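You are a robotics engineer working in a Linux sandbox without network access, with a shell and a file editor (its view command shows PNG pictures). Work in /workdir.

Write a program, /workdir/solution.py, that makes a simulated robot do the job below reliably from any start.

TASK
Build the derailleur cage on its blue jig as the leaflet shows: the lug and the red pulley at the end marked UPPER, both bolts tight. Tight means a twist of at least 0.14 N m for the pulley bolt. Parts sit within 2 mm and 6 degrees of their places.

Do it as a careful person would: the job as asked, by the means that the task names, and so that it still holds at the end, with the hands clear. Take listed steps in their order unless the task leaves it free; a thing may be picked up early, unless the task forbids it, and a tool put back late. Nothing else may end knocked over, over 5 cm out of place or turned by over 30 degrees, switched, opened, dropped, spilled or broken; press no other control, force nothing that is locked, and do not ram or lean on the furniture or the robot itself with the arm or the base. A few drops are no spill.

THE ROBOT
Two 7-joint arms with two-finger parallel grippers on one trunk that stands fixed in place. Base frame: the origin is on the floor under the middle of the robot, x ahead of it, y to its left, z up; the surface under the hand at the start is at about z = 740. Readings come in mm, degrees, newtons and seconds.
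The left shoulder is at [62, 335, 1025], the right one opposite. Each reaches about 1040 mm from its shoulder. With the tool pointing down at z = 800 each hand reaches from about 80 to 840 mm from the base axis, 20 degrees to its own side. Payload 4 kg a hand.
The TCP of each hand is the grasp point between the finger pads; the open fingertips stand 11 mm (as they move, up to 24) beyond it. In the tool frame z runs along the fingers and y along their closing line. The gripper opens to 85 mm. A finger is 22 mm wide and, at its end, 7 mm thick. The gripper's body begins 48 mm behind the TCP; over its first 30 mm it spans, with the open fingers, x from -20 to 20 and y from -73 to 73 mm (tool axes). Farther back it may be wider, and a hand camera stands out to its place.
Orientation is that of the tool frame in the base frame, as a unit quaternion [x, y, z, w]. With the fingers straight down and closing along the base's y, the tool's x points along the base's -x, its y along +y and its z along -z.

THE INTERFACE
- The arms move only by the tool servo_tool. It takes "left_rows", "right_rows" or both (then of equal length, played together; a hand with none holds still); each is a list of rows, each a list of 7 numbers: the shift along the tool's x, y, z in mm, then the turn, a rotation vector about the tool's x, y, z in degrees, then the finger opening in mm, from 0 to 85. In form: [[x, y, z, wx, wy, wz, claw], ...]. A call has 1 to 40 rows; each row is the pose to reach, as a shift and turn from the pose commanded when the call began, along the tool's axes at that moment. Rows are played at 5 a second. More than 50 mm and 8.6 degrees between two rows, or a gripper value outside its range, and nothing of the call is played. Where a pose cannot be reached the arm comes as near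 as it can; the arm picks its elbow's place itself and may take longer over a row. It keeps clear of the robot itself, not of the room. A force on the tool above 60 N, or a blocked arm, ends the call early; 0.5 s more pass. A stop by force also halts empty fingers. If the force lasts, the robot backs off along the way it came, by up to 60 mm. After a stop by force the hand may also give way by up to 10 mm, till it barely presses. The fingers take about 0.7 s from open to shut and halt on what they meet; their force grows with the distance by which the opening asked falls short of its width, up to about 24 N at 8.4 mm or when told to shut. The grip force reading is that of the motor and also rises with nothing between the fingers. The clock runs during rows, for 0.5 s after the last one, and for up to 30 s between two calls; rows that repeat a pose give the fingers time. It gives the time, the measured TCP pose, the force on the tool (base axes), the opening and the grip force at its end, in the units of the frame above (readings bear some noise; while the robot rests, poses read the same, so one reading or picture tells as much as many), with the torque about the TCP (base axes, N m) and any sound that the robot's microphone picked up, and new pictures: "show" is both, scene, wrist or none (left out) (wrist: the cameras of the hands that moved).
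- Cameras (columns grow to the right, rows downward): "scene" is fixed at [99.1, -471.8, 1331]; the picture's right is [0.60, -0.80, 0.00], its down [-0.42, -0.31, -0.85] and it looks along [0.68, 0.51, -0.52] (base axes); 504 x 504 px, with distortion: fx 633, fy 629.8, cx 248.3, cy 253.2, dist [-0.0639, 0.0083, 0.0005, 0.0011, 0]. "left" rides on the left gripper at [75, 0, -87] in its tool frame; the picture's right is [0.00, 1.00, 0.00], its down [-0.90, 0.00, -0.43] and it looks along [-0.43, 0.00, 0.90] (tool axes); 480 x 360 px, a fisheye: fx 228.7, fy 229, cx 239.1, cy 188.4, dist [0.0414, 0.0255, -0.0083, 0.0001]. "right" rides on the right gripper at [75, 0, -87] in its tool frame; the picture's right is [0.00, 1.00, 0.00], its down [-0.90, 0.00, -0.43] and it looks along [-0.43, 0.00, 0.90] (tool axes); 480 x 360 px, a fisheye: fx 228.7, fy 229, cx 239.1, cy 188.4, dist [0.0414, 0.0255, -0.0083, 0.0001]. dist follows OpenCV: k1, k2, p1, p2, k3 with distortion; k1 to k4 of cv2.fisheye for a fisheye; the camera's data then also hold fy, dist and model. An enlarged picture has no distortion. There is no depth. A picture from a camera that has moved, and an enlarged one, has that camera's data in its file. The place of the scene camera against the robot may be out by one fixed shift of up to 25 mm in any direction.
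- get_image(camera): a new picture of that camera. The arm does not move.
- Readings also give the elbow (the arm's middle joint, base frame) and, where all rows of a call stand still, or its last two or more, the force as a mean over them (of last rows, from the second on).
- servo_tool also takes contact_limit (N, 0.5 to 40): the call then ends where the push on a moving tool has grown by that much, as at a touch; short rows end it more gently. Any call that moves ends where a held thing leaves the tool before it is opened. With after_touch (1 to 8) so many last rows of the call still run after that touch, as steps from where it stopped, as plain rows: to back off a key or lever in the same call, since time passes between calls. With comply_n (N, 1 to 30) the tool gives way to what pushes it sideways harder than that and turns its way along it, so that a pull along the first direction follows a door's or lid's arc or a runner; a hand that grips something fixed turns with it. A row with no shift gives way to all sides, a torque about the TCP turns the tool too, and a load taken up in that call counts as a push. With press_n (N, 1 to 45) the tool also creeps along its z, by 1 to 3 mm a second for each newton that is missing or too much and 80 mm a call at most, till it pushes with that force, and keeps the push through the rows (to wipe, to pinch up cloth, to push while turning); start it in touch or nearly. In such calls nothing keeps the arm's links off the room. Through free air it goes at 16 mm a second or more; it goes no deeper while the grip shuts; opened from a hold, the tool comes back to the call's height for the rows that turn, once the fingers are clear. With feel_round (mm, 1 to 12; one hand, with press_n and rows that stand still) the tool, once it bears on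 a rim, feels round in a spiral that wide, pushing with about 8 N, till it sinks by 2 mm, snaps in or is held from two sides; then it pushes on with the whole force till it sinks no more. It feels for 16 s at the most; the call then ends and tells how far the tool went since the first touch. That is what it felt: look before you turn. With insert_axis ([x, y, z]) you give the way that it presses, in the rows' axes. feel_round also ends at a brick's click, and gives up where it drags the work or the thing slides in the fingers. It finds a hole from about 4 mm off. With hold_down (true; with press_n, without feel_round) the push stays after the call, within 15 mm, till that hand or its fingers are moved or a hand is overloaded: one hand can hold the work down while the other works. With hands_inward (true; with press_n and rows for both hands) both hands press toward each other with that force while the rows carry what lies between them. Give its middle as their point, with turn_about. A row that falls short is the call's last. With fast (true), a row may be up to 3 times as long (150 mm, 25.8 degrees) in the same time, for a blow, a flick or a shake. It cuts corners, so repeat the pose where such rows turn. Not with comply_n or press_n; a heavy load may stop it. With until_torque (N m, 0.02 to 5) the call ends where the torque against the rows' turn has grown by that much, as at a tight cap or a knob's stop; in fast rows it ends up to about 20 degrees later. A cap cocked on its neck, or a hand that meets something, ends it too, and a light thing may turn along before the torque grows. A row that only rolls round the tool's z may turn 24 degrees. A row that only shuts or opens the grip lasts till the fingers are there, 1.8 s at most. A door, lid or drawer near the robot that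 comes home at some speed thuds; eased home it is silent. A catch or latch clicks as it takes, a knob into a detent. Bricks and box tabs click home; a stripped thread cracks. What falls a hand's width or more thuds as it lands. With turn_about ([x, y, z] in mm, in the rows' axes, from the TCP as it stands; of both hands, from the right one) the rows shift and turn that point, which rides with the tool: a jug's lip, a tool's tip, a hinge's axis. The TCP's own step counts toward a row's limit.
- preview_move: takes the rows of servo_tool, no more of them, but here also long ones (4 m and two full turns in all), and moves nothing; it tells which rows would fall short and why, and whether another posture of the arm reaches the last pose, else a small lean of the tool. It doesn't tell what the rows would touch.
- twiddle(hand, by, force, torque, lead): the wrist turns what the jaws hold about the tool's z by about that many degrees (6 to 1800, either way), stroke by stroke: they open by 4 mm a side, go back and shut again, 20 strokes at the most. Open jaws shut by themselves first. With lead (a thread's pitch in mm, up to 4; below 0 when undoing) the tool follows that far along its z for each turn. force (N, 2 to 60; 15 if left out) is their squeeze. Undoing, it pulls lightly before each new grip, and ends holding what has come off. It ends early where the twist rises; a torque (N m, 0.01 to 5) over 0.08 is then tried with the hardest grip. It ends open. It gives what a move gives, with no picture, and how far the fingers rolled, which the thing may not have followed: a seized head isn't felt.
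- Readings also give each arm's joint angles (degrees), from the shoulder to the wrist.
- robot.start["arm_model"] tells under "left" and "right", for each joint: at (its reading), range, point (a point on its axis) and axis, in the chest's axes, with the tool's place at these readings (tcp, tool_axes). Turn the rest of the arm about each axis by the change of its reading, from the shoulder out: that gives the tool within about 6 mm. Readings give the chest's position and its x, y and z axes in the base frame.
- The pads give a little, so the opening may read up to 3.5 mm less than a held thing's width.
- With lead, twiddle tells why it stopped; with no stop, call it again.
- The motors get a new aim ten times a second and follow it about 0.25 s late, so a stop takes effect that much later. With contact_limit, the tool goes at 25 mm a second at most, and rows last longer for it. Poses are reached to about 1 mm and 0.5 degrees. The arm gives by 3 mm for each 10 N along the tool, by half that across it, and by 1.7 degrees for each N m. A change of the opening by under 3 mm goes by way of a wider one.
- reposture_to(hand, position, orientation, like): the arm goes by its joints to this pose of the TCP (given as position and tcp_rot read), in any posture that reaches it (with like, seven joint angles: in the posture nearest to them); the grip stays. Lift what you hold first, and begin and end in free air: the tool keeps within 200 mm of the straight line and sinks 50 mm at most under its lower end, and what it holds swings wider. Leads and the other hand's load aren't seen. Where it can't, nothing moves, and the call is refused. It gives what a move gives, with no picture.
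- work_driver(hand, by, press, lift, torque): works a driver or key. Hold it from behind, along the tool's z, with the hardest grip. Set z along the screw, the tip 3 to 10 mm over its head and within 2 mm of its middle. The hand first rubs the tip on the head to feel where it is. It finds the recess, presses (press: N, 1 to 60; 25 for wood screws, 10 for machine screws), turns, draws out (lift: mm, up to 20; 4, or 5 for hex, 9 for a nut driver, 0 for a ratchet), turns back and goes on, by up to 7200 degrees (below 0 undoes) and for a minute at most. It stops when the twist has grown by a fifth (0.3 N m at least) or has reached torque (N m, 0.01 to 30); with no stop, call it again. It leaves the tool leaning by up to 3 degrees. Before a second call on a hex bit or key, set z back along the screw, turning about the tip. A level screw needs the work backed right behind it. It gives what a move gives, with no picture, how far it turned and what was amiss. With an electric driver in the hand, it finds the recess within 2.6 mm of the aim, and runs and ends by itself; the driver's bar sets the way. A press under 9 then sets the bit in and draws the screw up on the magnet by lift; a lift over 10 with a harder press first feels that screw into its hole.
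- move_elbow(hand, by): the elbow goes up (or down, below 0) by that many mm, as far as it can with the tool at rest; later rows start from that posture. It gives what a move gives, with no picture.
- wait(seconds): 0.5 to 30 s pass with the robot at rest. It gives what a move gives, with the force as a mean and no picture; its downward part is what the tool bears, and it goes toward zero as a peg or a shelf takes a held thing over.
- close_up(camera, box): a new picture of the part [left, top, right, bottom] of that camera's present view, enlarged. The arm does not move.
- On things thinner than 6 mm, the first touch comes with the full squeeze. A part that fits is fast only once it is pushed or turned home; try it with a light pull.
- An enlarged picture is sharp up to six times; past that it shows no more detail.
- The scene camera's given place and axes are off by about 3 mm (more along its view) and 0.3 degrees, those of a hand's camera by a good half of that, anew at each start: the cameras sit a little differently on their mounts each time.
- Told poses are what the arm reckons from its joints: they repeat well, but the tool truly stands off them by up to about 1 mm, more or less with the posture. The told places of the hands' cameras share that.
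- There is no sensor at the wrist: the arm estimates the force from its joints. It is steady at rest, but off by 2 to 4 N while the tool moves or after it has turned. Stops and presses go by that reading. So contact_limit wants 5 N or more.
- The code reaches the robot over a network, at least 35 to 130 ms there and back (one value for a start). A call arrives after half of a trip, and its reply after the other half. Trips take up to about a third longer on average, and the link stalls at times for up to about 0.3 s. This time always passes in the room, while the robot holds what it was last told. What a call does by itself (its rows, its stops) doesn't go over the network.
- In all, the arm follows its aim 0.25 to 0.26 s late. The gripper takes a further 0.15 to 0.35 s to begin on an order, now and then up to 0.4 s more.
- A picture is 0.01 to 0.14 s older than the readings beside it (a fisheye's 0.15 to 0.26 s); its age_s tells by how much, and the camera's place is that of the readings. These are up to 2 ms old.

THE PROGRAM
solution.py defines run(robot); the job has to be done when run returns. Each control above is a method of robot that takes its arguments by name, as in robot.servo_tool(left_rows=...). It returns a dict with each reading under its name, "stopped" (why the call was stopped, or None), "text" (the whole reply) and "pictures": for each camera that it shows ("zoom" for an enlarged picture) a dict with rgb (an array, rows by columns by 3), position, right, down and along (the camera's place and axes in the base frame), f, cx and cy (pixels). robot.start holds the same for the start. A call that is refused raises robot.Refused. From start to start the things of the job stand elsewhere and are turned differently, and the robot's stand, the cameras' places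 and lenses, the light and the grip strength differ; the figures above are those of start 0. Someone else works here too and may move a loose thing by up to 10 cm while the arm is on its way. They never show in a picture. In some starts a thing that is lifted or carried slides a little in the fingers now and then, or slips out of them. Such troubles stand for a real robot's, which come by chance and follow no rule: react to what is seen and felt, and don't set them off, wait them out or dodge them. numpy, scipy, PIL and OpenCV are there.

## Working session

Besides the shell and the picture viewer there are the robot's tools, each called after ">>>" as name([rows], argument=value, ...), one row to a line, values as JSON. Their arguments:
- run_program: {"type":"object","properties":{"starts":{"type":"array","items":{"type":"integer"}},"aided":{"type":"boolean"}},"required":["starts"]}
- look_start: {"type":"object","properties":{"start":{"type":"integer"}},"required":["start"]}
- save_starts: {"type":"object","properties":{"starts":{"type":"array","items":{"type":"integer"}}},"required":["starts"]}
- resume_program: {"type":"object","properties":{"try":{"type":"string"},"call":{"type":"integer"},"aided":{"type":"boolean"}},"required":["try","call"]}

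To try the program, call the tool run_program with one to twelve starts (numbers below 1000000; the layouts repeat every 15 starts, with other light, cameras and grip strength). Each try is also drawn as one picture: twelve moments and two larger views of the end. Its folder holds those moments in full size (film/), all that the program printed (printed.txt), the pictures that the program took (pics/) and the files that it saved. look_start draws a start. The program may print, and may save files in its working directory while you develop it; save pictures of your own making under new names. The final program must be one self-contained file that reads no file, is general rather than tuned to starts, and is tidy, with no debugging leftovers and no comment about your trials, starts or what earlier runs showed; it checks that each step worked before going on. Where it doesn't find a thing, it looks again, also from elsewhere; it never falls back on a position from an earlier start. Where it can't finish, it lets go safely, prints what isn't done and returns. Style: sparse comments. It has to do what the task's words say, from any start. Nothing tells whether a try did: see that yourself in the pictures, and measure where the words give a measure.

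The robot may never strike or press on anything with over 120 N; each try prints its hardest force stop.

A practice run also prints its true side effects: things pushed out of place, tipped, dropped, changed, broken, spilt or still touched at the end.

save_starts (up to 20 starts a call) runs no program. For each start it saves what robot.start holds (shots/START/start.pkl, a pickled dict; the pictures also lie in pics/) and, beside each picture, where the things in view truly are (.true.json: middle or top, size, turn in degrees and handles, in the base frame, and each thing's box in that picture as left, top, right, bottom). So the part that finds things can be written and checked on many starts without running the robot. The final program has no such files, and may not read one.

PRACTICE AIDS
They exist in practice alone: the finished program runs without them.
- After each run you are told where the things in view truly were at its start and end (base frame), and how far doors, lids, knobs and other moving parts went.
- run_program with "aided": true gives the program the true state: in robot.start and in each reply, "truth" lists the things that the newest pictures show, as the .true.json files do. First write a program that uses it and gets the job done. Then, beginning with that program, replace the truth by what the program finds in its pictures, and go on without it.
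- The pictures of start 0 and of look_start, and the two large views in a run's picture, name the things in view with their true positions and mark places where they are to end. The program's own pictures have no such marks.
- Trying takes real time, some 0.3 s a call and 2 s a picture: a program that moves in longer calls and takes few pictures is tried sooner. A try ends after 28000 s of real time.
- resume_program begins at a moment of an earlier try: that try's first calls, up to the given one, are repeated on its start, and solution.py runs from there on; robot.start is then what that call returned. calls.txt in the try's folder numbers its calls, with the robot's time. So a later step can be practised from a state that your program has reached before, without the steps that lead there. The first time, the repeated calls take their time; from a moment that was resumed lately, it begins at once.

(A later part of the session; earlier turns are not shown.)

```bash
cd /workdir && cat src/a_geom.py src/b_view.py src/c_arm.py src/d_parts.py
```

```text
"""Builds the derailleur cage on its jig. Lengths are in mm, angles in degrees."""
from collections import namedtuple
from functools import lru_cache
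from itertools import product

import cv2
import numpy as np
from scipy.spatial.transform import Rotation

EX, EY, EZ = np.eye(3)


def vec(*values):
    return np.array(values, float)


def unit(v):
    v = np.asarray(v, float)
    return v / np.maximum(np.linalg.norm(v, axis=-1, keepdims=True), 1e-12)


def norm(v):
    return float(np.linalg.norm(v))


def gap(a, b):
    return norm(np.asarray(a)[:2] - np.asarray(b)[:2])


def at_height(p, z):
    return vec(p[0], p[1], z)


def rot(turn):
    return cv2.Rodrigues(np.radians(np.asarray(turn, float)))[0]


def turn_of(R):
    return Rotation.from_matrix(R).as_rotvec(degrees=True)


def heading(v):
    return float(np.degrees(np.arctan2(v[1], v[0])))


def level(yaw):
    return vec(np.cos(np.radians(yaw)), np.sin(np.radians(yaw)), 0)


def wrap(angle, period=360.):
    return (angle + period / 2) % period - period / 2


def tilt_of(axis):
    return float(np.degrees(np.arccos(np.clip(axis[2], -1, 1))))


def tool_axes(yaw, lean=0.):
    """Fingers down, the camera on the side `yaw`; with `lean` the tips swing out to that side."""
    return rot(yaw * EZ) @ rot(-lean * EY) @ np.diag([1., -1., -1.])


class Pose:
    def __init__(self, p=(0, 0, 0), R=np.eye(3)):
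        self.p, self.R = np.array(p, float), np.array(R, float)

    def __matmul__(self, other):
        return Pose(self(other.p), self.R @ other.R)

    def __call__(self, points):
        return np.asarray(points, float) @ self.R.T + self.p

    def local(self, points):
        return (np.asarray(points, float) - self.p) @ self.R

    def inverse(self):
        return Pose(-self.p @ self.R, self.R.T)

    def shifted(self, by):
        return Pose(self.p + by, self.R)

    def nudged(self, step):
        return Pose(self.p + step[:3], rot(step[3:6]) @ self.R)

    @property
    def yaw(self):
        return heading(self.R[:, 0])

    @property
    def axis(self):
        return self.R[:, 2]


# ---------------------------------------------------------------- pictures and edge fitting

class View:
    """A picture with its lens and the pose of its camera."""

    def __init__(self, picture, pose=None, hand=None, opening=0.):
        self.hand, self.opening = hand, opening
        self.rgb = np.asarray(picture['rgb'])
        self.pose = pose or told_pose(picture)
        self.f = vec(picture['f'], picture.get('fy', picture['f']))
        self.centre = vec(picture['cx'], picture['cy'])
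        self.dist = picture.get('dist')
        self.fisheye = picture.get('model') == 'fisheye'
        self.size = vec(self.rgb.shape[1], self.rgb.shape[0])
        self._cache = {}

    def _bend(self, angle):
        k = self.dist
        return 1 + angle ** 2 * (k[0] + angle ** 2 * (k[1] + angle ** 2 * (k[2] + angle ** 2 * k[3])))

    def project(self, points):
        v = self.pose.local(points)
        if self.fisheye:
            r = np.maximum(np.linalg.norm(v[..., :2], axis=-1, keepdims=True), 1e-9)
            angle = np.minimum(np.arctan2(r, v[..., 2:]), 1.6)
            return v[..., :2] / r * angle * self._bend(angle) * self.f + self.centre
        xy = v[..., :2] / np.maximum(v[..., 2:], 1e-3)
        if self.dist is not None:
            r2 = np.minimum((xy ** 2).sum(-1, keepdims=True), 2)
            xy = xy * (1 + r2 * (self.dist[0] + r2 * self.dist[1]))
        return xy * self.f + self.centre

    def rays(self, pixels):
        xy = seen = (np.asarray(pixels, float) - self.centre) / self.f
        if self.fisheye:
            angle = r = np.maximum(np.linalg.norm(seen, axis=-1, keepdims=True), 1e-9)
            for _ in range(8):
                angle = r / self._bend(angle)
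            xy = seen / r * np.tan(np.minimum(angle, 1.5))
        elif self.dist is not None:
            for _ in range(5):
                r2 = (xy ** 2).sum(-1, keepdims=True)
                xy = seen / (1 + r2 * (self.dist[0] + r2 * self.dist[1]))
        return unit(np.concatenate([xy, np.ones_like(xy[..., :1])], -1)) @ self.pose.R.T

    def on_plane(self, pixels, z):
        rays = self.rays(pixels)
        return self.pose.p + rays * (z - self.pose.p[2]) / np.minimum(rays[..., 2:], -1e-3)

    def inside(self, pixels, margin=0):
        return np.all((pixels >= margin) & (pixels <= self.size - 1 - margin), axis=-1)

    def shows(self, points):
        """Which points the camera's own gripper leaves in sight."""
        points = np.asarray(points, float)
        clear = np.ones(points.shape[:-1], bool)
        if self.hand is not None:
            eye = self.hand.local(self.pose.p)
            way = self.hand.local(points) - eye + 1e-9
            for low, high in gripper_boxes(self.opening):
                a, b = (low - eye) / way, (high - eye) / way
                enter, leave = np.minimum(a, b).max(-1), np.maximum(a, b).min(-1)
                clear &= (enter > leave) | (enter > 1) | (leave < 0)
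        return clear

    def scale(self, point):
        """Pixels per mm at a point."""
        return self.f[0] / self.pose.local(point)[2]

    def soft(self, sigma):
        if sigma not in self._cache:
            self._cache[sigma] = smooth(16 * np.sqrt(self.rgb + np.float32(8)), sigma)
        return self._cache[sigma]

    def edges(self, sigma, floor):
        """Edge directions as doubled angles: near unit length on edges whose contrast exceeds the floor."""
        if (sigma, floor) not in self._cache:
            dx, dy = (cv2.Sobel(self.soft(sigma), -1, *order, scale=sigma / 8) for order in ((1, 0), (0, 1)))
            xx, yy, xy = (cv2.transform(a * b, np.ones((1, 3))) for a, b in ((dx, dx), (dy, dy), (dx, dy)))
            ridge = cv2.dilate(xx + yy, np.ones((2 * round(3 * sigma) + 1,) * 2, np.uint8))
            energy = np.maximum(xx + yy, .45 * ridge) + np.float32(floor ** 2)
            self._cache[sigma, floor] = np.dstack([xx - yy, 2 * xy]) / energy[..., None]
        return self._cache[sigma, floor]

    def from_above(self, centre, half, pitch):
        """The picture turned to look straight down, `pitch` mm a pixel at the centre, and which pixels it holds."""
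        size = np.round(2 * np.ones(2) * half / pitch).astype(int)
        offset = (centre - self.pose.p) / pitch
        lens = dict(f=-offset[2], cx=size[0] // 2 - offset[0], cy=size[1] // 2 + offset[1])
        top = View(dict(lens, rgb=np.zeros(size[::-1])), Pose(self.pose.p, np.diag([1., -1., -1.])))
        points = top.on_plane(np.dstack(np.meshgrid(*map(np.arange, size))), centre[2])
        pixels = self.project(points)
        top.rgb = sample(self.rgb, pixels)
        clear = cv2.resize(self.shows(points[::4, ::4]).astype(np.float32), tuple(map(int, size)))
        return top, self.inside(pixels, 3) & (clear > .99)


def told_pose(picture):
    axes = np.array([picture['right'], picture['down'], picture['along']], float).T
    return Pose(picture['position'], Rotation.from_matrix(axes).as_matrix())


def sample(image, pixels):
    flat = np.asarray(pixels, np.float32).reshape(-1, pixels.shape[-2], 2)
    values = cv2.remap(image, flat, None, cv2.INTER_LINEAR, borderMode=cv2.BORDER_REPLICATE)
    return values.reshape(pixels.shape[:-1] + image.shape[2:])


def smooth(image, sigma):
    return cv2.GaussianBlur(np.asarray(image, np.float32), (0, 0), sigma)


def line(a, b, count, outward):
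    """Edges are rows of a point, a tangent and the direction out of the thing."""
    a, b = vec(*a), vec(*b)
    points = a + (b - a) * np.linspace(0, 1, count)[:, None]
    return np.hstack([points, np.tile(unit(b - a), (count, 1)), np.tile(outward, (count, 1))])


def arc(centre, radius, count, start=0., end=None, hole=False, u=EX, v=EY):
    angles = np.linspace(start, start + 360, count, endpoint=False) if end is None else np.linspace(start, end, count)
    cos, sin = np.cos(np.radians(angles))[:, None], np.sin(np.radians(angles))[:, None]
    radial = cos * u + sin * v
    return np.hstack([vec(*centre) + radius * radial, cos * v - sin * u, -radial if hole else radial])


def placed(edges, pose):
    return np.hstack([pose(edges[:, :3]), edges[:, 3:6] @ pose.R.T, edges[:, 6:] @ pose.R.T])


def edge_pixels(view, edges):
    pixels = view.project(edges[:, :3])
    along = unit(view.project(edges[:, :3] + .05 * edges[:, 3:6]) - pixels)
    across = np.c_[-along[:, 1], along[:, 0]]
    outward = (across * (view.project(edges[:, :3] + .05 * edges[:, 6:]) - pixels)).sum(1)
    return pixels, across * np.where(outward < 0, -1, 1)[:, None]


def find_edges(field, pixels, across, reach):
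    """The strongest step near each pixel: a fall outward in a one-channel field, any change in a colour one."""
    steps = np.linspace(-reach, reach, 2 * int(max(reach * 2, 6)) + 1)
    probes = pixels[:, None] + steps[None, :, None] * across[:, None]
    change = sample(field, probes - across[:, None]) - sample(field, probes + across[:, None])
    if change.ndim == 3:
        change = np.linalg.norm(change, axis=2)
    left, mid, right = change[:, :-2], change[:, 1:-1], change[:, 2:]
    peaks = np.where((mid >= left) & (mid >= right), mid, 0)
    best = (peaks * (1 - .5 * (steps[1:-1] / reach) ** 2)).argmax(1)
    left, mid, right, strength = (a[np.arange(len(best)), best] for a in (left, mid, right, peaks))
    between = np.clip(.5 * (right - left) / np.maximum(2 * mid - left - right, 1e-6), -.5, .5)
    return steps[best + 1] + between * (steps[1] - steps[0]), strength


def fit_pose(sights, outline, pose, spread, reaches=(1.2, .7, .4, .25), floor=3.):
    """Moves a pose until the outline lies on edges in the (view, field) pairs; gives it and the share that fits."""
    start, total, share = pose, np.zeros(6), 0.
    stiffness = np.diag(1 / np.maximum(np.asarray(spread, float), 1e-4) ** 2)
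    for reach in reaches:
        slopes, offsets, found = [], [], []
        for view, field in sights:
            edges = placed(outline(pose.local(view.pose.p)), pose)
            pixels, across = edge_pixels(view, edges)
            keep = view.inside(pixels, 4) & view.shows(edges[:, :3])
            if not keep.any():
                continue
            points, pixels, across = edges[keep, :3], pixels[keep], across[keep]
            scale = view.scale(points.mean(0))
            offset, strength = find_edges(field, pixels, across, max(reach * scale, 2.))
            moves = [*np.eye(3), *(np.radians(np.cross(e, points - pose.p)) for e in np.eye(3))]
            slopes.append(np.stack([((view.project(points + .1 * m) - pixels) * across).sum(1) * 10 for m in moves], 1))
            offsets.append(offset)
            found.append(strength > floor)
        if not slopes:
            return pose, 0.
        slopes, offsets, found = np.vstack(slopes), np.concatenate(offsets), np.concatenate(found)
        step, width = np.zeros(6), max(reach * scale, 2.)
        for width in (width, width / 2, max(width / 4, 1.), max(width / 4, 1.)):
            weight = found / (1 + ((offsets - slopes @ step) / width) ** 2) ** 2 * min(1., 30 / len(found))
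            step = np.linalg.solve(slopes.T * weight @ slopes + stiffness,
                                   slopes.T * weight @ offsets - stiffness @ total)
        total = total + step
        pose = start.nudged(total)
        share = float(np.mean(found & (abs(offsets - slopes @ step) < 1.3))) * min(1., len(found) / 12)
    return pose, share


def template(view, outline, pose):
    """The pixels of the outline that are in sight, and their doubled angles."""
    edges = placed(outline(pose.local(view.pose.p)), pose)
    pixels, across = edge_pixels(view, edges)
    keep = view.inside(pixels) & view.shows(edges[:, :3])
    x, y = across[keep].T
    return pixels[keep], np.c_[x * x - y * y, 2 * x * y]


def slide_search(view, outline, poses, span, floor=5.):
    """Slides each pose on its level to where the picture's edges agree best; gives each with its score, up to 1."""
    scale = view.scale(poses[0].p)
    sigma = float(max(round(.22 * scale), 1))
    field = view.edges(sigma, floor)
    ticks = np.linspace(-1, 1, 2 * int(span * scale / sigma + 2) + 1) * span * scale
    shifts = np.stack(np.meshgrid(ticks, ticks), -1).reshape(-1, 1, 2)
    results = []
    for pose in poses:
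        pixels, angles = template(view, outline, pose)
        if len(pixels) < 8:
            results.append((0., pose))
            continue
        scores = np.einsum('spk,pk->s', sample(field, pixels + shifts), angles) / len(pixels)
        point = view.on_plane(view.project(pose.p) + shifts[scores.argmax(), 0], pose.p[2])
        results.append((float(scores.max()), Pose(point, pose.R)))
    return results


def best_of(scored):
    return max(scored, key=lambda entry: entry[0])


def sightings(view, outline, attitudes, z, pitch, floor, least):
    """Scans a whole picture for an outline in any of these attitudes; gives scores and poses on the level z."""
    corners = view.on_plane(view.size * [[0, .5], [1, .5], [.5, 0], [.5, 1]], z)
    low, high = corners.min(0), corners.max(0)
    top, held = view.from_above((low + high) / 2, np.minimum(high - low, 600)[:2] / 2, pitch)
    field = top.edges(1.2, floor) * held[..., None]
    best, which = np.zeros(held.shape, np.float32), np.zeros(held.shape, int)
    for index, R in enumerate(attitudes):
        pose = Pose((low + high) / 2, R)
        pixels, angles = template(top, outline, pose)
        cells = np.round(pixels - top.project(pose.p)).astype(int)
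        reach = abs(cells).max()
        kernel = np.zeros((2 * reach + 1, 2 * reach + 1, 2), np.float32)
        np.add.at(kernel, (cells[:, 1] + reach, cells[:, 0] + reach), angles / len(cells))
        score = sum(cv2.filter2D(field[..., k], -1, kernel[..., k], borderType=cv2.BORDER_CONSTANT) for k in (0, 1))
        which[score > best] = index
        best = np.maximum(best, score)
    peaks = (best > least) & (best == cv2.dilate(best, np.ones((15, 15), np.uint8)))
    return [(float(best[row, column]), Pose(top.on_plane((column, row), z), attitudes[which[row, column]]))
            for row, column in np.argwhere(peaks)]


def bright_spots(view, z):
    """Outlines, on the level z, of the spots that are brighter or more golden than their surroundings."""
    shrink = 1 / (1.5 * view.scale(view.on_plane(view.size / 2, z)))
    small = cv2.resize(view.rgb, None, fx=shrink, fy=shrink, interpolation=cv2.INTER_AREA)

    def features(rgb):
        green, blue = np.log(rgb[..., 1] + 20), np.log(rgb[..., 2] + 20)
        return np.dstack([green, blue, green - blue])
    small = cv2.medianBlur(cv2.copyMakeBorder(small, *[13] * 4, cv2.BORDER_REFLECT), 27)[13:-13, 13:-13]
    around = cv2.dilate(features(small.astype(np.float32)), np.ones((5, 5), np.uint8))
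    excess = (features(smooth(view.rgb, .8)) - cv2.resize(around, view.rgb.shape[1::-1])).max(2)
    spots = []
    for least in (.17, .3):
        mask = cv2.morphologyEx((excess > least).astype(np.uint8), cv2.MORPH_CLOSE, np.ones((5, 5), np.uint8))
< truncated lines 348-436 >
...))
        return reply

    def resync(self, reply):
        """Takes the readings of a call that chose its own end pose."""
        self.read(reply)
        self.aim, self.doubt = self.pose, 1.
        return reply

    def play(self, poses, claws, pressing=False, **options):
        """Rows are relative to the commanded pose, so that is tracked through the scatter of the readings."""
        start = self.aim
        rows = [[*map(float, start.local(pose.p)), *map(float, turn_of(start.R.T @ pose.R)), float(claw)]
                for pose, claw in zip(poses, claws)]
        reply = self.read(self.robot.servo_tool(**{f'{self.name}_rows': np.round(rows, 4).tolist()}, **options))
        self.aim, self.claw = poses[-1], claws[-1]
        self.doubt += (norm(self.aim.p - start.p) / 200) ** 2 + .01
        if reply['stopped'] and 'press_n' not in options:
            way = unit(self.aim.p - start.p)
            self.aim = self.aim.shifted(way * (way @ (self.pose.p - self.aim.p)))
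        shift, turn = self.pose.p - self.aim.p, turn_of(self.pose.R @ self.aim.R.T)
        if 'press_n' in options or norm(turn) > 1.5 or norm(shift) > (8 if pressing else 2):
            self.aim, self.doubt = self.pose, 1.
        elif not pressing and not reply['stopped'] and norm(self.aim.p - start.p) > 1:
            gain = self.doubt = self.doubt / (1 + self.doubt)
            self.aim = self.aim.nudged(np.r_[gain * shift, .3 * turn * (norm(rows[-1][3:6]) > 1)])
        return reply

    def path(self, goals, step):
        poses, at, yaw = [], self.aim, self.yaw
        for goal in goals:
            turn = self.yaw_of(goal.R) - yaw if norm(goal.R - at.R) > 1e-6 else 0.
            first = rot(-yaw * EZ) @ at.R
            swing = turn_of(rot(-(yaw + turn) * EZ) @ goal.R @ first.T)
            count = int(np.ceil(max(norm(goal.p - at.p) / step, np.hypot(turn, norm(swing)) / 7.8, 1e-3)))
            for t in np.arange(1, count + 1) / count:
                poses.append(Pose(at.p + t * (goal.p - at.p), rot((yaw + t * turn) * EZ) @ rot(t * swing) @ first))
            at, yaw = goal, yaw + turn
        return poses

    def move(self, *goals, claw=None, step=35., settle=0, **options):
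        """Goes through the goals; tells whether it arrived."""
        poses = self.path(goals, step) + [goals[-1]] * settle
        while poses:
            count = 1
            while count < min(40, len(poses)) and norm(turn_of(self.aim.R.T @ poses[count].R)) < 165:
                count += 1
            if self.play(poses[:count], [self.claw if claw is None else claw] * count, **options)['stopped']:
                return False
            poses = self.path(poses[count:count + 1], step + 3) + poses[count + 1:]
        return norm(self.pose.p - goals[-1].p) < 2.5

    def shift(self, by, **options):
        return self.move(self.aim.shifted(by), **options)

    def grip(self, *claws):
        self.play([self.aim] * len(claws), claws)

    def rest(self, seconds=.5):
        self.read(self.robot.wait(seconds=seconds))

    def view_of(self, picture):
        told = told_pose(picture)
        R = told.R @ CAMERA_MOUNT.R.T
        self.told_offset += .15 * ((told.p - self.pose.p) @ R - self.told_offset)
        hand = Pose(told.p - R @ self.told_offset, R)
        return View(picture, hand @ self.lens.pose, hand, self.opening)

    def look(self):
        return self.view_of(self.robot.get_image(camera=self.name)['pictures'][self.name])

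    def zoom(self, point, radius):
        local = self.pose.local(point)
        half = float(np.clip(radius / norm(local - self.lens.pose.p) * self.lens.f[0], 34, 130))
        middle = np.clip(self.lens.project(local), half, self.lens.size - half)
        box = np.round(np.r_[middle - half, middle + half]).tolist()
        return self.view_of(self.robot.close_up(camera=self.name, box=box)['pictures']['zoom'])

    def calibrate(self):
        """Finds how the camera sits on its mount from the outline of the open fingers."""
        grid = np.stack(np.meshgrid(*[np.arange(-6, 6.1, .5)] * 3), -1).reshape(-1, 3)
        sights, score = [], 0
        for side in (-1, 1):
            view = self.zoom(self.pose([0, 47 * side, -9]), 24)
            view.pose, view.hand = CAMERA_MOUNT, None
            grey = view.rgb.mean(2)
            edges = finger_edges(side)[::2]
            across = 3 * edge_pixels(view, edges)[1]
            pixels, soft = view.project(edges[:, :3] + grid[:, None]), smooth(np.log(grey + 10), 2.5)
            score = score + np.clip(sample(soft, pixels + across) - sample(soft, pixels - across), -.1, .5).mean(1)
            sights.append((view, -smooth(grey, .8)))
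        edges = np.vstack([finger_edges(-1), finger_edges(1)])
        fingers, share = fit_pose(sights, lambda eye: edges, Pose(grid[score.argmax()]),
                                  (3, 3, 3, .2, .2, .2), (.7, .4, .25, .25), 2.5)
        if share > .6:
            self.lens.pose, self.calibrated = fingers.inverse() @ CAMERA_MOUNT, True
        note('calibration', self.name, share, self.lens.pose.p - CAMERA_MOUNT.p, turn_of(fingers.R))  #D


# ---------------------------------------------------------------- shapes of the parts

POST_X, POST_TOP, POST_BORE = 46., 12.5, 2.21
PIN_X, PIN_TOP, JIG_SEAT, JIG_BASE = 11., 41.5, 34., 6.
JIG_HALF = (75., 35.)
TRAY_HALF, TRAY_TOP, TRAY_REST = (100., 80.), 8., 20.
BOLT_TIP = -12.


def silhouette(contour, eye, low, high, chamfer):
    """The edges at which a chamfered slab with this contour ends, seen from the eye."""
    outward = contour[:, 6:]
    above = eye[2] - (low + high) / 2 + 1e-6
    slope = -((eye - contour[:, :3]) * outward).sum(1) / above
    steep = abs(slope) < 1
    edges = contour.copy()
    edges[:, 2] = np.where(slope > 0, high - chamfer * steep, low + chamfer * steep)
    edges[:, :3] -= outward * chamfer * ~steep[:, None]
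    edges[:, 6:] = unit(outward + slope[:, None] * EZ)
    return edges


def cylinder(eye, radius, low, high, chamfer, count=40, centre=(0, 0, 0)):
    edges = [silhouette(arc(centre, radius, count), eye, low, high, chamfer)]
    toward = unit(eye - centre)
    flank = int(norm(toward[:2]) * (high - low - 2 * chamfer) * count / (7 * radius))
    for side in (-1, 1) if flank > 1 else ():
        out = side * unit(np.cross(EZ, toward))
        foot = centre + radius * out
        edges.append(line(foot + (low + chamfer) * EZ, foot + (high - chamfer) * EZ, flank, out))
    return np.vstack(edges)


def bore(eye, centre, radius, half, chamfer, count):
    edges = silhouette(arc(centre, radius, count, hole=True), eye, -half, half, chamfer)
    way = eye - edges[:, :3]
    mouth = edges[:, :2] + way[:, :2] * (np.sign(eye[2]) * half - edges[:, 2:3]) / (way[:, 2:] + 1e-6)
    return edges[np.linalg.norm(mouth - vec(*centre)[:2], axis=1) < radius + chamfer + .01]


def both_sides(x0, x1, y, count, hole=False):
    return np.vstack([line((x0, side * y, 0), (x1, side * y, 0), count, (-side if hole else side) * EY)
                      for side in (-1, 1)])


def shield_outline(eye):
    return np.vstack([cylinder(eye, 10, -.8, .8, .4, 60),
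                      arc((0, 0, .8 * np.sign(eye[2])), 3.9, 16, hole=True)])


def bush_outline(eye):
    return np.vstack([cylinder(eye, 6, -2.5, 2.5, .45, 48), bore(eye, (0, 0, 0), 3.5, 2.5, .45, 20)])


def head_face(eye):
    return np.vstack([arc((0, 0, -.2), 3.85, 36), arc((0, 0, 0), 2.55, 24, hole=True)])


def head_outline(eye):
    return placed(head_face(eye), Pose(3 * EZ))


def bit_outline(eye):
    out = level(heading(eye) + 90)
    flanks = [line(2.15 * side * out + 1.5 * EZ, 2.15 * side * out + 14 * EZ, 12, side * out) for side in (-1, 1)]
    return np.vstack([*flanks, arc((0, 0, 0), 2.1, 14, heading(eye) - 50, heading(eye) + 50)])


def tube_mouth(eye):
    return np.vstack([arc((0, 0, 0), 9.8, 48), arc((0, 0, 0), 3.9, 14, heading(eye) - 120, heading(eye) + 120, True)])


def bolt_outline(eye):
    """The flank of the head mirrors the table, so its end faces count wherever they show."""
    facing = unit(eye)[2]
    shank = cylinder(eye, 1.95, BOLT_TIP, -3, .4, 24)
    way = eye - shank[:, :3]
    under_head = shank[:, :2] + way[:, :2] * (-3 - shank[:, 2:3]) / (way[:, 2:] + 1e-6)
    shank = shank[(shank[:, 2] < -4) & ((np.linalg.norm(under_head, axis=1) > 4.3) | (facing < 0))]
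    if facing > .5:
        return np.vstack([shank, head_outline(eye)])
    if facing < -.5:
        return np.vstack([shank, arc((0, 0, -2.8), 3.85, 32, heading(eye) - 145, heading(eye) + 145)])
    return np.vstack([shank, cylinder(eye, 4, -3, 3, .45, 40)])


def pulley_outline(teeth, radius):
    tooth = [line((radius, -.7, 0), (radius, .7, 0), 2, EX)]
    for side in (-1, 1):
        tooth.append(line((radius - .8, 1.68 * side, 0), (radius - 3.2, 2.2 * side, 0), 2, unit((.22, side, 0))))
    root = level(180 / teeth)
    tooth.append(arc((radius - 2.2) * root, 4, 3, 150 + 180 / teeth, 210 + 180 / teeth, hole=True))
    contour = np.vstack([placed(np.vstack(tooth), Pose(R=rot(360 * k / teeth * EZ))) for k in range(teeth)])

    def outline(eye):
        return silhouette(contour, eye, -1.1, 1.1, .3)
    return outline


def post_mouth(eye, centre=(0, 0, 0)):
    return arc(centre, POST_BORE, 30, hole=True)


OUTER_CONTOUR = np.vstack([both_sides(-28, 28, 10, 14), arc((-POST_X, 0, 0), 16, 30, 65, 295),
                           arc((POST_X, 0, 0), 16, 12, 10, 115), arc((62.8, -14.1, 0), 8, 12, -110, 30),
                           both_sides(21, 29, 2.6, 3, True), both_sides(-29, -21, 2.6, 3, True)])
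INNER_CONTOUR = np.vstack([both_sides(-32, 32, 10, 14), arc((-POST_X, 0, 0), 13, 24, 70, 290),
                           arc((POST_X, 0, 0), 13, 24, -110, 110),
                           both_sides(8, 23, 2.6, 5, True), both_sides(-23, -8, 2.6, 5, True)])


def outer_outline(eye):
    edges = silhouette(OUTER_CONTOUR, eye, -1.5, 1.5, .35)
    mouths = [post_mouth(eye, (x, 0, POST_TOP)) for x in (-POST_X, POST_X) if unit(eye)[2] > .3]
    return np.vstack([edges, *mouths])


def inner_outline(eye):
    return np.vstack([silhouette(INNER_CONTOUR, eye, -1.5, 1.5, .35),
                      *(bore(eye, (side * POST_X, 0, 0), 3.6, 1.5, .35, 12) for side in (-1, 1))])


def slab_contour(half_length, half_width, count):
    ends = placed(both_sides(8 - half_width, half_width - 8, half_length, count), Pose(R=rot(90 * EZ)))
    return np.vstack([both_sides(8 - half_length, half_length - 8, half_width, count), ends])


def jig_base_outline(eye):
    return silhouette(slab_contour(*JIG_HALF, 16), eye, 0, JIG_BASE, .5)


def tray_outline(eye):
    return silhouette(slab_contour(*TRAY_HALF, 20), eye, 0, TRAY_TOP, .5)


def jig_top_outline(eye):
    edges = []
    for side in (-1, 1):
        edges += [arc((side * POST_X, 0, JIG_SEAT), 11, 30), arc((side * PIN_X, 0, PIN_TOP), 1.65, 16),
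                  cylinder(eye, 3, JIG_SEAT, PIN_TOP - 3, 0, 20, vec(side * PIN_X, 0, 0))]
    return np.vstack(edges)


class Solid:
    """A box, grown by a radius in its own x and y."""

    def __init__(self, pose, half, radius=0.):
        self.pose, self.half, self.radius = pose, vec(*half), radius

    def moved(self, pose):
        return Solid(pose @ self.pose, self.half, self.radius)

    def rim(self):
        ring = arc((0, 0, 0), self.radius, 24) if self.radius else both_sides(-self.half[0], *self.half[:2], 20)
        return self.pose(np.vstack([ring[:, :3] + side * self.half[2] * EZ for side in (-1, 1)]))

    def distance(self, points):
        x, y, z = np.moveaxis(abs(self.pose.local(points)) - self.half, -1, 0)
        return corner_distance(corner_distance(x, y) - self.radius, z)


def corner_distance(a, b):
    return np.where((a > 0) & (b > 0), np.sqrt(a * a + b * b), np.maximum(a, b))


def disc(x, y, radius, low, high):
    return Solid(Pose((x, y, (low + high) / 2)), (0, 0, (high - low) / 2), radius)


def clearance(solids, points, enough=30.):
    """The distance from each point to the nearest solid, as far as it matters."""
    points = np.asarray(points, float)
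    low, high = points.reshape(-1, 3).min(0), points.reshape(-1, 3).max(0)
    nearest = np.full(points.shape[:-1], enough)
    for solid in solids:
        if solid.distance((low + high) / 2) < norm(high - low) / 2 + enough:
            nearest = np.minimum(nearest, solid.distance(points))
    return nearest


def turned(period, step):
    return [rot(yaw * EZ) for yaw in np.arange(0, period - 1e-6, step)]


def tipped(tilts, step=30):
    return [rot(yaw * EZ) @ rot(tilt * EY) for tilt in tilts for yaw in range(0, 360, step)]


class Kind:
    """A sort of part. `under` is how far below its middle the fingertips may reach."""

    def __init__(self, name, outline, solids, width, under, resting, leaning=(), teeth=0):
        self.name, self.outline, self.solids, self.teeth = name, outline, solids, teeth
        self.width, self.under, self.resting, self.leaning = width, under, resting, list(leaning)
        self.hull = np.vstack([solid.rim() for solid in solids])
        self.reach, self.foot = np.linalg.norm(self.hull, axis=1).max(), -self.hull[:, 2].min()
        self.is_large, self.is_plate = self.reach > 20, self.reach > 50
        self.contrast = 2. if self.is_plate else 3.5


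def pulley(name, teeth, radius):
    return Kind(name, pulley_outline(teeth, radius), [disc(0, 0, radius, -1.1, 1.1), disc(0, 0, 9, -2.5, 2.5)],
                2 * radius, 8, turned(360 / teeth, 60 / teeth), teeth=teeth)


def plate_solids(boss):
    return [Solid(Pose(), (POST_X, 10, 1.5))] + [disc(x, 0, boss, -1.5, 1.5) for x in (-POST_X, POST_X)]


SHIELD = Kind('dust shield', shield_outline, [disc(0, 0, 10, -.85, .85)], 20, 2.8, [np.eye(3)], tipped((25, 45, 65)))
BUSH = Kind('bush', bush_outline, [disc(0, 0, 6, -2.5, 2.5)], 12, 4, [np.eye(3)], tipped((40, 90)))
BOLT = Kind('bolt', bolt_outline, [disc(0, 0, 4, -3, 3), disc(0, 0, 2, BOLT_TIP, -3)], 8, 8.8,
            [np.eye(3), rot(180 * EX)], tipped((25, 55, 125, 155)) + tipped((80, 90), 15))
HEAD = Kind('bolt head', head_outline, BOLT.solids, 8, 1, [np.eye(3)])
DRIVER = Kind('driver', bit_outline, [disc(0, 0, 13.5, 64, 135.5), disc(0, 0, 2.5, 0, 64)], 26, 13, [np.eye(3)])
RED, PURPLE = pulley('red pulley', 11, 24.5), pulley('purple pulley', 13, 28.5)
OUTER = Kind('outer plate', outer_outline, plate_solids(16) + [disc(62.8, -14.1, 8, -1.5, 1.5)]
             + [disc(x, 0, 3, 1.5, POST_TOP) for x in (-POST_X, POST_X)], 20, 7, turned(360, 4))
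INNER = Kind('inner plate', inner_outline, plate_solids(13), 20, 4, turned(180, 4),
             [R @ rot(35 * EX) for R in turned(360, 4)])


class Part:
    def __init__(self, kind, pose):
        self.kind, self.pose = kind, pose

    @property
    def solids(self):
        return [solid.moved(self.pose) for solid in self.kind.solids]

    @property
    def bottom(self):
        return self.pose(self.kind.hull)[:, 2].min()
```

```bash
cd /workdir && tail -n 25 src/b_view.py; sed -n 1,72p src/c_arm.py; cat src/e_bench.py src/f_find.py
```

```text
    excess = (features(smooth(view.rgb, .8)) - cv2.resize(around, view.rgb.shape[1::-1])).max(2)
    spots = []
    for least in (.17, .3):
        mask = cv2.morphologyEx((excess > least).astype(np.uint8), cv2.MORPH_CLOSE, np.ones((5, 5), np.uint8))
        for contour in outer_contours(mask):
            if cv2.contourArea(contour) > 30 and view.inside(contour, 2).all():
                spots.append(view.on_plane(contour[:, 0], z))
    return [spot[:, :2].astype(np.float32) for spot in spots if view.shows(spot.mean(0))]


def outer_contours(mask):
    return cv2.findContours(mask.astype(np.uint8), cv2.RETR_EXTERNAL, cv2.CHAIN_APPROX_NONE)[0]


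def crossing(eyes, points):
    """The place nearest to the lines from these eyes through these points, and how far they miss it."""
    squashes = [np.eye(3) - np.outer(ray, ray) for ray in unit(np.subtract(points, eyes))]
    place = np.linalg.lstsq(sum(squashes), sum(s @ eye for s, eye in zip(squashes, eyes)), rcond=None)[0]
    return place, max(norm(s @ (place - eye)) for s, eye in zip(squashes, eyes))


def colour_sights(views):
    return [(view, view.soft(1.)) for view in views]


# ---------------------------------------------------------------- the hands

WIDE_OPEN = 85.
CAMERA_MOUNT = Pose([75, 0, -87], rot(-25.47 * EY) @ rot(90 * EZ))


def tip_length(opening):
    """How far the fingertips stand beyond the TCP."""
    return np.sqrt(57.2 ** 2 - (opening / 2 - 5.6) ** 2) - 32.6


def gripper_boxes(opening):
    half, tip = opening / 2, tip_length(opening)
    boxes = [((-30, -45, -110), (30, 45, -60)), ((-21, -25, -60), (21, 25, -47))]
    for side in (-1, 1):
        for width, inner, outer, back, front in ((11.2, half + .2, half + 7.5, tip - 38, tip + .2),
                                                 (8, half + 7, half + 15, tip - 38, tip - 6),
                                                 (16, half * .85, half + 24, tip - 55, tip - 38),
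                                                 (20, half * .5, half + 30, -60, tip - 55)):
            low, high = sorted((side * inner, side * outer))
            boxes.append(((-width, low, back), (width, high, front)))
    return [(vec(*low), vec(*high)) for low, high in boxes]


def finger_edges(side):
    """Dark-to-light edges of an open finger's pad, in the tool frame."""
    y, tip, heel, half, corner = 42.84, 11.1, -26.58, 10.92, 4.93
    flat, rim = half - corner, vec(np.cos(.6), 0, np.sin(.6)) * corner
    edges = np.vstack([
        line((-half, y, heel + 2), (-half, y, tip - corner), 24, -EY),
        arc((-flat, y, tip - corner), corner, 6, 0, 90, u=-EX, v=EZ),
        line((-flat, y, tip), (flat, y, tip), 12, EZ),
        line(rim + (flat, y + 1.5, tip - corner), rim + (flat, y + 6, tip - corner), 14, EX),
        line((half, y + 1.74, heel + 1), (half, y + 1.74, tip - corner), 20, EY),
        line((half, y + 6.81, heel + 1), (half, y + 6.81, tip - 14), 14, -EY),
        line((-half, y + .5, heel), (-half, y + 3.5, heel), 10, -EX)])
    return edges * np.tile([1, side, 1], 3)


class Arm:
    def __init__(self, robot, name):
        self.robot, self.name = robot, name
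        self.side = 1 if name == 'left' else -1
        model = robot.start['arm_model'][name]
        self.shoulder = Pose(robot.start['chest position'], np.array(robot.start['chest axes']).T)(model['point'][1])
        self.lens = View(robot.start['pictures'][name], CAMERA_MOUNT)
        self.read(robot.start)
        self.told_offset = self.pose.local(robot.start['pictures'][name]['position'])
        self.aim, self.doubt, self.claw = self.pose, .2, WIDE_OPEN
        self.parked, self.calibrated, self.held = False, False, None

    @staticmethod
    def yaw_of(R):
        return wrap(heading(R[:, 1]) + 90)

    @property
    def yaw(self):
        """The commanded yaw, counted on past half a turn as the last joint is wound."""
        wound = -self.side * self.joints[6]
        return wound + wrap(self.yaw_of(self.aim.R) - wound)

    def read(self, reply):
        def value(key):
            return reply[f'{self.name}_{key}']
        self.reply = reply
        self.pose = Pose(value('position'), Rotation.from_quat(value('tcp_rot')).as_matrix())
        self.force, self.torque = vec(*value('contact_force')), vec(*value('ft_torque'))
        self.opening, self.elbow, self.joints = value('opening'), vec(*value('elbow')), vec(*value('joint angles'))
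        return reply

    def resync(self, reply):
        """Takes the readings of a call that chose its own end pose."""
# ---------------------------------------------------------------- the jig, the trays and what stands around

TABLE = 740.
DRIVER_TUBE, TUBE_TOP, TUBE_DEPTH = (70., -48.), 53.5, 45.
PARTS_TRAY = [*(disc(-72, y, 5.6, 0, TRAY_REST) for y in (-57, -19, 19, 57)),
              *(disc(-38, y, 5, 0, TRAY_REST) for y in (-40, 40)),
              *(disc(10, y, 9, 0, TRAY_REST) for y in (-38, 40)),
              *(disc(68, y, 4, 0, 23) for y in (15, 55)), disc(*DRIVER_TUBE, 10, 0, TUBE_TOP)]
PLATE_TRAY = [Solid(Pose((x, y, 0)), (half, 3.8, TRAY_REST)) for x, half in ((-50, 20), (45, 15.5)) for y in (-27, 27)]


class Trouble(Exception):
    """A setback that another attempt may overcome."""


class Stuck(Exception):
    """The job cannot go on."""


def cool_patches(view, centre, half, excess, known=()):
    """Outlines of the large areas that are bluer than the wood, each with whether it is darker too."""
    top, held = view.from_above(centre, half, 2.)
    if held.mean() < .05:
        return []
    rgb = smooth(top.rgb, .8) + 10
    coolness = np.log(rgb[..., 2] / rgb[..., 0])
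    mask = held & (coolness > np.percentile(coolness[held], 25) + excess)
    mask &= (rgb[..., 0] < 255) | (rgb[..., 2] > 230)
    wood = np.median(rgb[..., 0][held & ~mask])
    mask &= clearance(known, top.on_plane(np.dstack(np.indices(mask.shape)[::-1]), centre[2])) > 8
    filled = np.zeros(mask.shape, np.uint8)
    cv2.drawContours(filled, outer_contours(mask), -1, 1, -1)
    patches, neck = [], np.ones((15, 15), np.uint8)
    for core in outer_contours(cv2.erode(filled, neck)):
        inside = cv2.dilate(cv2.drawContours(np.zeros_like(filled), [core], -1, 1, -1), neck) > 0
        patches.append((top.on_plane(outer_contours(inside)[0][:, 0], centre[2])[:, :2].astype(np.float32),
                        np.median(rgb[..., 0][inside]) < .7 * wood))
    return patches


def rectangle(patch):
    middle, sides, yaw = cv2.minAreaRect(patch)
    return Pose((*middle, TABLE), rot((yaw + 90 * (sides[1] > sides[0])) * EZ)), vec(max(sides), min(sides)) / 2


def slabs(views, centre, window, half, excesses):
    """Rough poses of the rectangles of that size."""
    found = []
    for view in views:
        for excess in excesses:
            for patch, _ in cool_patches(view, centre, window, excess):
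                pose, size = rectangle(patch)
                found.append((norm(size - half), pose))
    poses = []
    for error, pose in sorted(found, key=lambda entry: entry[0]):
        if error < 11 and all(gap(pose.p, other.p) > 30 for other in poses):
            poses.append(pose)
    return poses


def fit_slab(views, outline, pose):
    return fit_pose(colour_sights(views), outline, pose, (9, 9, .01, .01, .01, 5), (6, 4, 2, 1.2), 8.)[0]


def brightness(views, points):
    values = [sample(view.rgb, view.project(points))[view.shows(points)] for view in views]
    return float(np.vstack([*values, np.zeros((1, 3))]).mean())


def labelled_end_first(views, base):
    """The jig's frame: seen from the side of the labels, UPPER (x) is on the left."""
    labels = np.array([(x * side, y, JIG_BASE) for side in (-1, 1) for x in range(32, 62, 2) for y in range(19, 29)])
    frames = [base, base @ Pose(R=rot(180 * EZ))]
    return max(frames, key=lambda frame: brightness(views, frame(labels)))


def neighbour_solids(patch, dark, toward):
    """A long edge that faces the work is the foot of a standing card; another dark patch is a tray of tall things."""
    hull = cv2.approxPolyDP(cv2.convexHull(patch), 4, True)[:, 0]
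    corners = np.c_[hull, np.full(len(hull), TABLE)]
    a, b = max(zip(corners, np.roll(corners, -1, 0)), key=lambda edge: np.cross(edge[1] - toward, edge[0] - toward)[2])
    if norm(b - a) > 250:
        frame = Pose((a + b) / 2, rot(heading(b - a) * EZ) @ rot(-20 * EX))
        return [Solid(frame @ Pose((0, 75, 140)), (norm(b - a) / 2 + 8, 75, 146))]
    pose, half = rectangle(patch)
    return [Solid(pose, (*half, 120))] if dark else []


class Bench:
    """What is known to stand where."""

    def __init__(self, jig, plate_tray, parts_tray, views):
        self.jig, self.plate_tray, self.parts_tray = jig, plate_tray, parts_tray
        self.slabs = [Solid(jig, (*JIG_HALF, JIG_BASE)),
                      Solid(plate_tray, (*TRAY_HALF, TRAY_TOP)), Solid(parts_tray, (*TRAY_HALF, TRAY_TOP))]
        on_jig = [Solid(Pose(), (17, 7.5, JIG_SEAT))] + [disc(x, 0, 11, 0, JIG_SEAT) for x in (-POST_X, POST_X)]
        self.fixed = self.slabs + [Solid(Pose(jig.p - 50 * EZ), (2000, 2000, 50))]
        for frame, solids in ((jig, on_jig), (plate_tray, PLATE_TRAY), (parts_tray, PARTS_TRAY)):
            self.fixed += [solid.moved(frame) for solid in solids]
        self.driver = Part(DRIVER, parts_tray @ Pose((*DRIVER_TUBE, TUBE_TOP - TUBE_DEPTH))).solids
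        self.screws = [disc(*(slab.half[:2] - 7.5) * (x, y), 4, 0, slab.half[2] + 2).moved(slab.pose)
                       for slab in self.slabs for x in (-1, 1) for y in (-1, 1)]
        self.loose, self.fitted = [], []
        for view in views:
            self.add_neighbours(view)

    def add_neighbours(self, view):
        own = np.array([slab.pose.p + 10 * EZ for slab in self.slabs])
        for patch, dark in cool_patches(view, self.jig.p + 100 * EX, vec(250, 480), .25, self.slabs):
            self.fixed += [solid for solid in neighbour_solids(patch, dark, self.jig.p) if solid.distance(own).min() > 70]

    def solids(self, loose=True, without=None):
        parts = self.fitted + (self.loose if loose else [])
        return self.fixed + self.driver + [solid for part in parts if part is not without for solid in part.solids]

    def free_spot(self):
        spots = [self.jig((x, y, 0)) for y in (150, 110) for x in (0, -45, 45)]
        others = [solid for part in self.loose for solid in part.solids]
        return max(spots, key=lambda spot: clearance(others, spot, 80.))

    def floor_at(self, point):
        return TABLE + max([0.] + [slab.half[2] for slab in self.slabs if slab.distance(at_height(point, TABLE)) < 0])


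def recognise_bench(views):
    for pose in slabs(views, vec(640, 0, TABLE + JIG_BASE), vec(300, 550), JIG_HALF, (1., 1.15, 1.3)):
        jig = labelled_end_first(views, fit_slab(views, jig_base_outline, pose))
        rough = slabs(views, jig.p + TRAY_TOP * EZ, vec(250, 400), TRAY_HALF, (.3, .45))
        trays = [fit_slab(views, tray_outline, tray) for tray in rough if gap(tray.p, jig.p) < 260]
        if len(trays) == 2:
            trays = [Pose(tray.p, rot(wrap(tray.yaw, 180) * EZ)) for tray in trays]
            return Bench(jig, *sorted(trays, key=lambda tray: -jig.local(tray.p)[0]), views)
    return None


# ---------------------------------------------------------------- finding the parts

SEARCH_LEVEL, LIKELY, SURE = TABLE + 16, .52, .65


def upright(kind, R):
    """Of the attitudes that look alike, the one with the part's axis up."""
    return R @ rot(180 * EX) if R[2, 2] < 0 and kind not in (BOLT, OUTER) else R


def levelled(R):
    return rot(heading(R[:, 0] + np.cross(R[:, 1], EZ)) * EZ)


def fit_part(views, kind, pose, spread):
    pixel = 1 / min(view.scale(pose.p) for view in views)
    reaches = np.maximum((1.2, .7, .4, .25), pixel * vec(4, 3, 2, 2))
    return fit_pose(colour_sights(views), kind.outline, pose, spread, reaches)[0]


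def agreement(views, kind, pose, span=.6):
    return float(np.mean([slide_search(view, kind.outline, [pose], span, kind.contrast)[0][0] for view in views]))


def settled(bench, kind, pose):
    """Puts a measured pose down on the surface next to it."""
    hull = pose(kind.hull)
    lowest = hull[hull[:, 2].argmin()]
    rise = min((height - lowest[2] for height in (TABLE, bench.floor_at(lowest), bench.floor_at(pose.p),
                                                  TABLE + TRAY_REST)), key=abs)
    return pose.shifted(rise * EZ) if abs(rise) < 3 else pose


def stable(bench, kind, pose):
    """Whether something bears the part; a tilted one needs that on both sides."""
    hull = pose(np.vstack([kind.hull, kind.hull * (.5, .5, 1)]))
    borne = hull[clearance(bench.solids(loose=False), hull) < 2.5]
    if len(borne) == 0 or not 7 < tilt_of(pose.axis) < 75:
        return len(borne) > 0
    return np.ptp(borne[:, 2]) > 5 and borne[:, 2].min() < TABLE + TRAY_TOP + 2


def matches(views, kind, poses, span):
    """Scores and places at which each of these poses fits both pictures best."""
    found = []
    for (score, pose), (other_score, other) in zip(*(slide_search(view, kind.outline, poses, span, kind.contrast)
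                                                     for view in views)):
        point, miss = crossing([view.pose.p for view in views], [pose.p, other.p])
        found.append((score + other_score - .2 * max(miss - .7, 0), Pose(point, pose.R)))
    return found


def triangulate(bench, views, kind, guess, span):
    """How well the part fits two pictures, and its pose."""
    attitudes = kind.resting + kind.leaning
    if kind.is_plate:
        attitudes = [rot((guess.yaw + turn) * EZ) @ R for R in attitudes if abs(R[0, 0]) > .9999
                     for turn in np.arange(-6, 7)]
    guesses = matches(views, kind, [Pose(guess.p, R) for R in attitudes], span)
    fits = []
    for flat in (True, False):
        ranked = sorted((guess for guess in guesses if (abs(guess[1].axis[2]) > .999) == flat), key=lambda g: -g[0])
        for _, guess in ranked[:2 if flat else 3]:
            pose = fit_part(views, kind, guess, (3, 3, 3, *[.01 if flat else 15] * 2, 5))
            pose.R = upright(kind, pose.R)
            if flat or 7 < tilt_of(pose.axis) < 173:
                score, pose = agreement(views, kind, pose), settled(bench, kind, pose)
                fits.append((score - .04 * (not flat) - .15 * (not stable(bench, kind, pose)), pose))
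    return best_of(fits)


def central(views, point):
    return min(views, key=lambda view: abs(view.project(point) - view.size / 2).max())


def large_hints(view, kind):
    attitudes = kind.resting + kind.leaning[:len(kind.leaning) // 2]
    hits = sightings(view, kind.outline, attitudes, SEARCH_LEVEL, kind.reach / 45, kind.contrast, .22)
    return sorted(hits, key=lambda hit: -hit[0])[:12]


def small_hints(spots, kind):
    """Spots of about the part's size, and the ends of larger ones, where it may touch something else."""
    hints = []
    for spot in spots:
        pose, (long, short) = rectangle(spot)
        spare = long - kind.width / 2
        if -.15 * kind.width - 1 < spare < 12 and short > .12 * kind.width:
            for shift in (0, -spare, spare) if spare > 2.5 else (0,):
                place = at_height(pose(shift * EX), SEARCH_LEVEL)
                hints.append((short / long - abs(spare) / 3, Pose(place - kind.solids[0].half[2] * EZ)))
    return hints


def paired(bench, eyes, hints):
    """Where hints from two stations meet, the likeliest first."""
    places = []
    for score, pose in hints[0]:
        for other_score, other in hints[1]:
            if gap(pose.p, other.p) < 25:
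                place, miss = crossing(eyes, [pose.p, other.p])
                if miss < 2.5 and -8 < place[2] - bench.floor_at(place) < 55:
                    places.append((score + other_score - .1 * miss, Pose(place, pose.R)))
    return [pose for _, pose in sorted(places, key=lambda entry: -entry[0])]


def inventory(bench, stations, wanted, mistaken):
    """The loose parts in the pictures from two stations: of each a wide picture, then enlarged ones."""
    spots = [[spot for view in views[1:] for spot in bright_spots(view, SEARCH_LEVEL)] for views in stations]
    others = bench.fitted + [part for part in bench.loose if part.kind not in wanted]
    known = bench.screws + [solid for part in others for solid in part.solids]
    found = []
    for kind, count in wanted.items():
        hints = [large_hints(views[0], kind) if kind.is_large else small_hints(seen, kind)
                 for views, seen in zip(stations, spots)]
        wrong = [part.pose.p for part in mistaken if part.kind is kind]
        tried = [place for place in wrong if sum(gap(place, other) < 3 for other in wrong) > 1]
        for guess in paired(bench, [views[0].pose.p for views in stations], hints):
            if count == 0 or len(tried) > 15:
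                break
            if (any(gap(guess.p, place) < 3 for place in tried) or clearance(bench.fixed, guess.p) < -6
                    or clearance(known, guess.p + np.outer(np.arange(-3, 12), EZ)).min() < .5):
                continue
            tried.append(guess.p)
            views = [views[0] if kind.is_large else central(views[1:], guess.p) for views in stations]
            score, pose = triangulate(bench, views, kind, guess, 3 + kind.reach / 20)
            note('   seen', kind.name, pose.p, tilt_of(pose.axis), pose.yaw, score)  #D
            if score > LIKELY and clearance(bench.fixed + known, pose.p) > 0:
                found.append((score, Part(kind, pose)))
                if score > SURE:
                    known, count = known + found[-1][1].solids, count - 1
    parts = []
    for _, part in sorted(found, key=lambda entry: -entry[0] - .2 * entry[1].kind.is_large):
        apart = all(clearance(other.solids, at_height(part.pose.p, other.pose.p[2])) > 0 for other in parts)
        if apart and sum(other.kind is part.kind for other in parts) < wanted[part.kind]:
            parts.append(part)
    return parts
```

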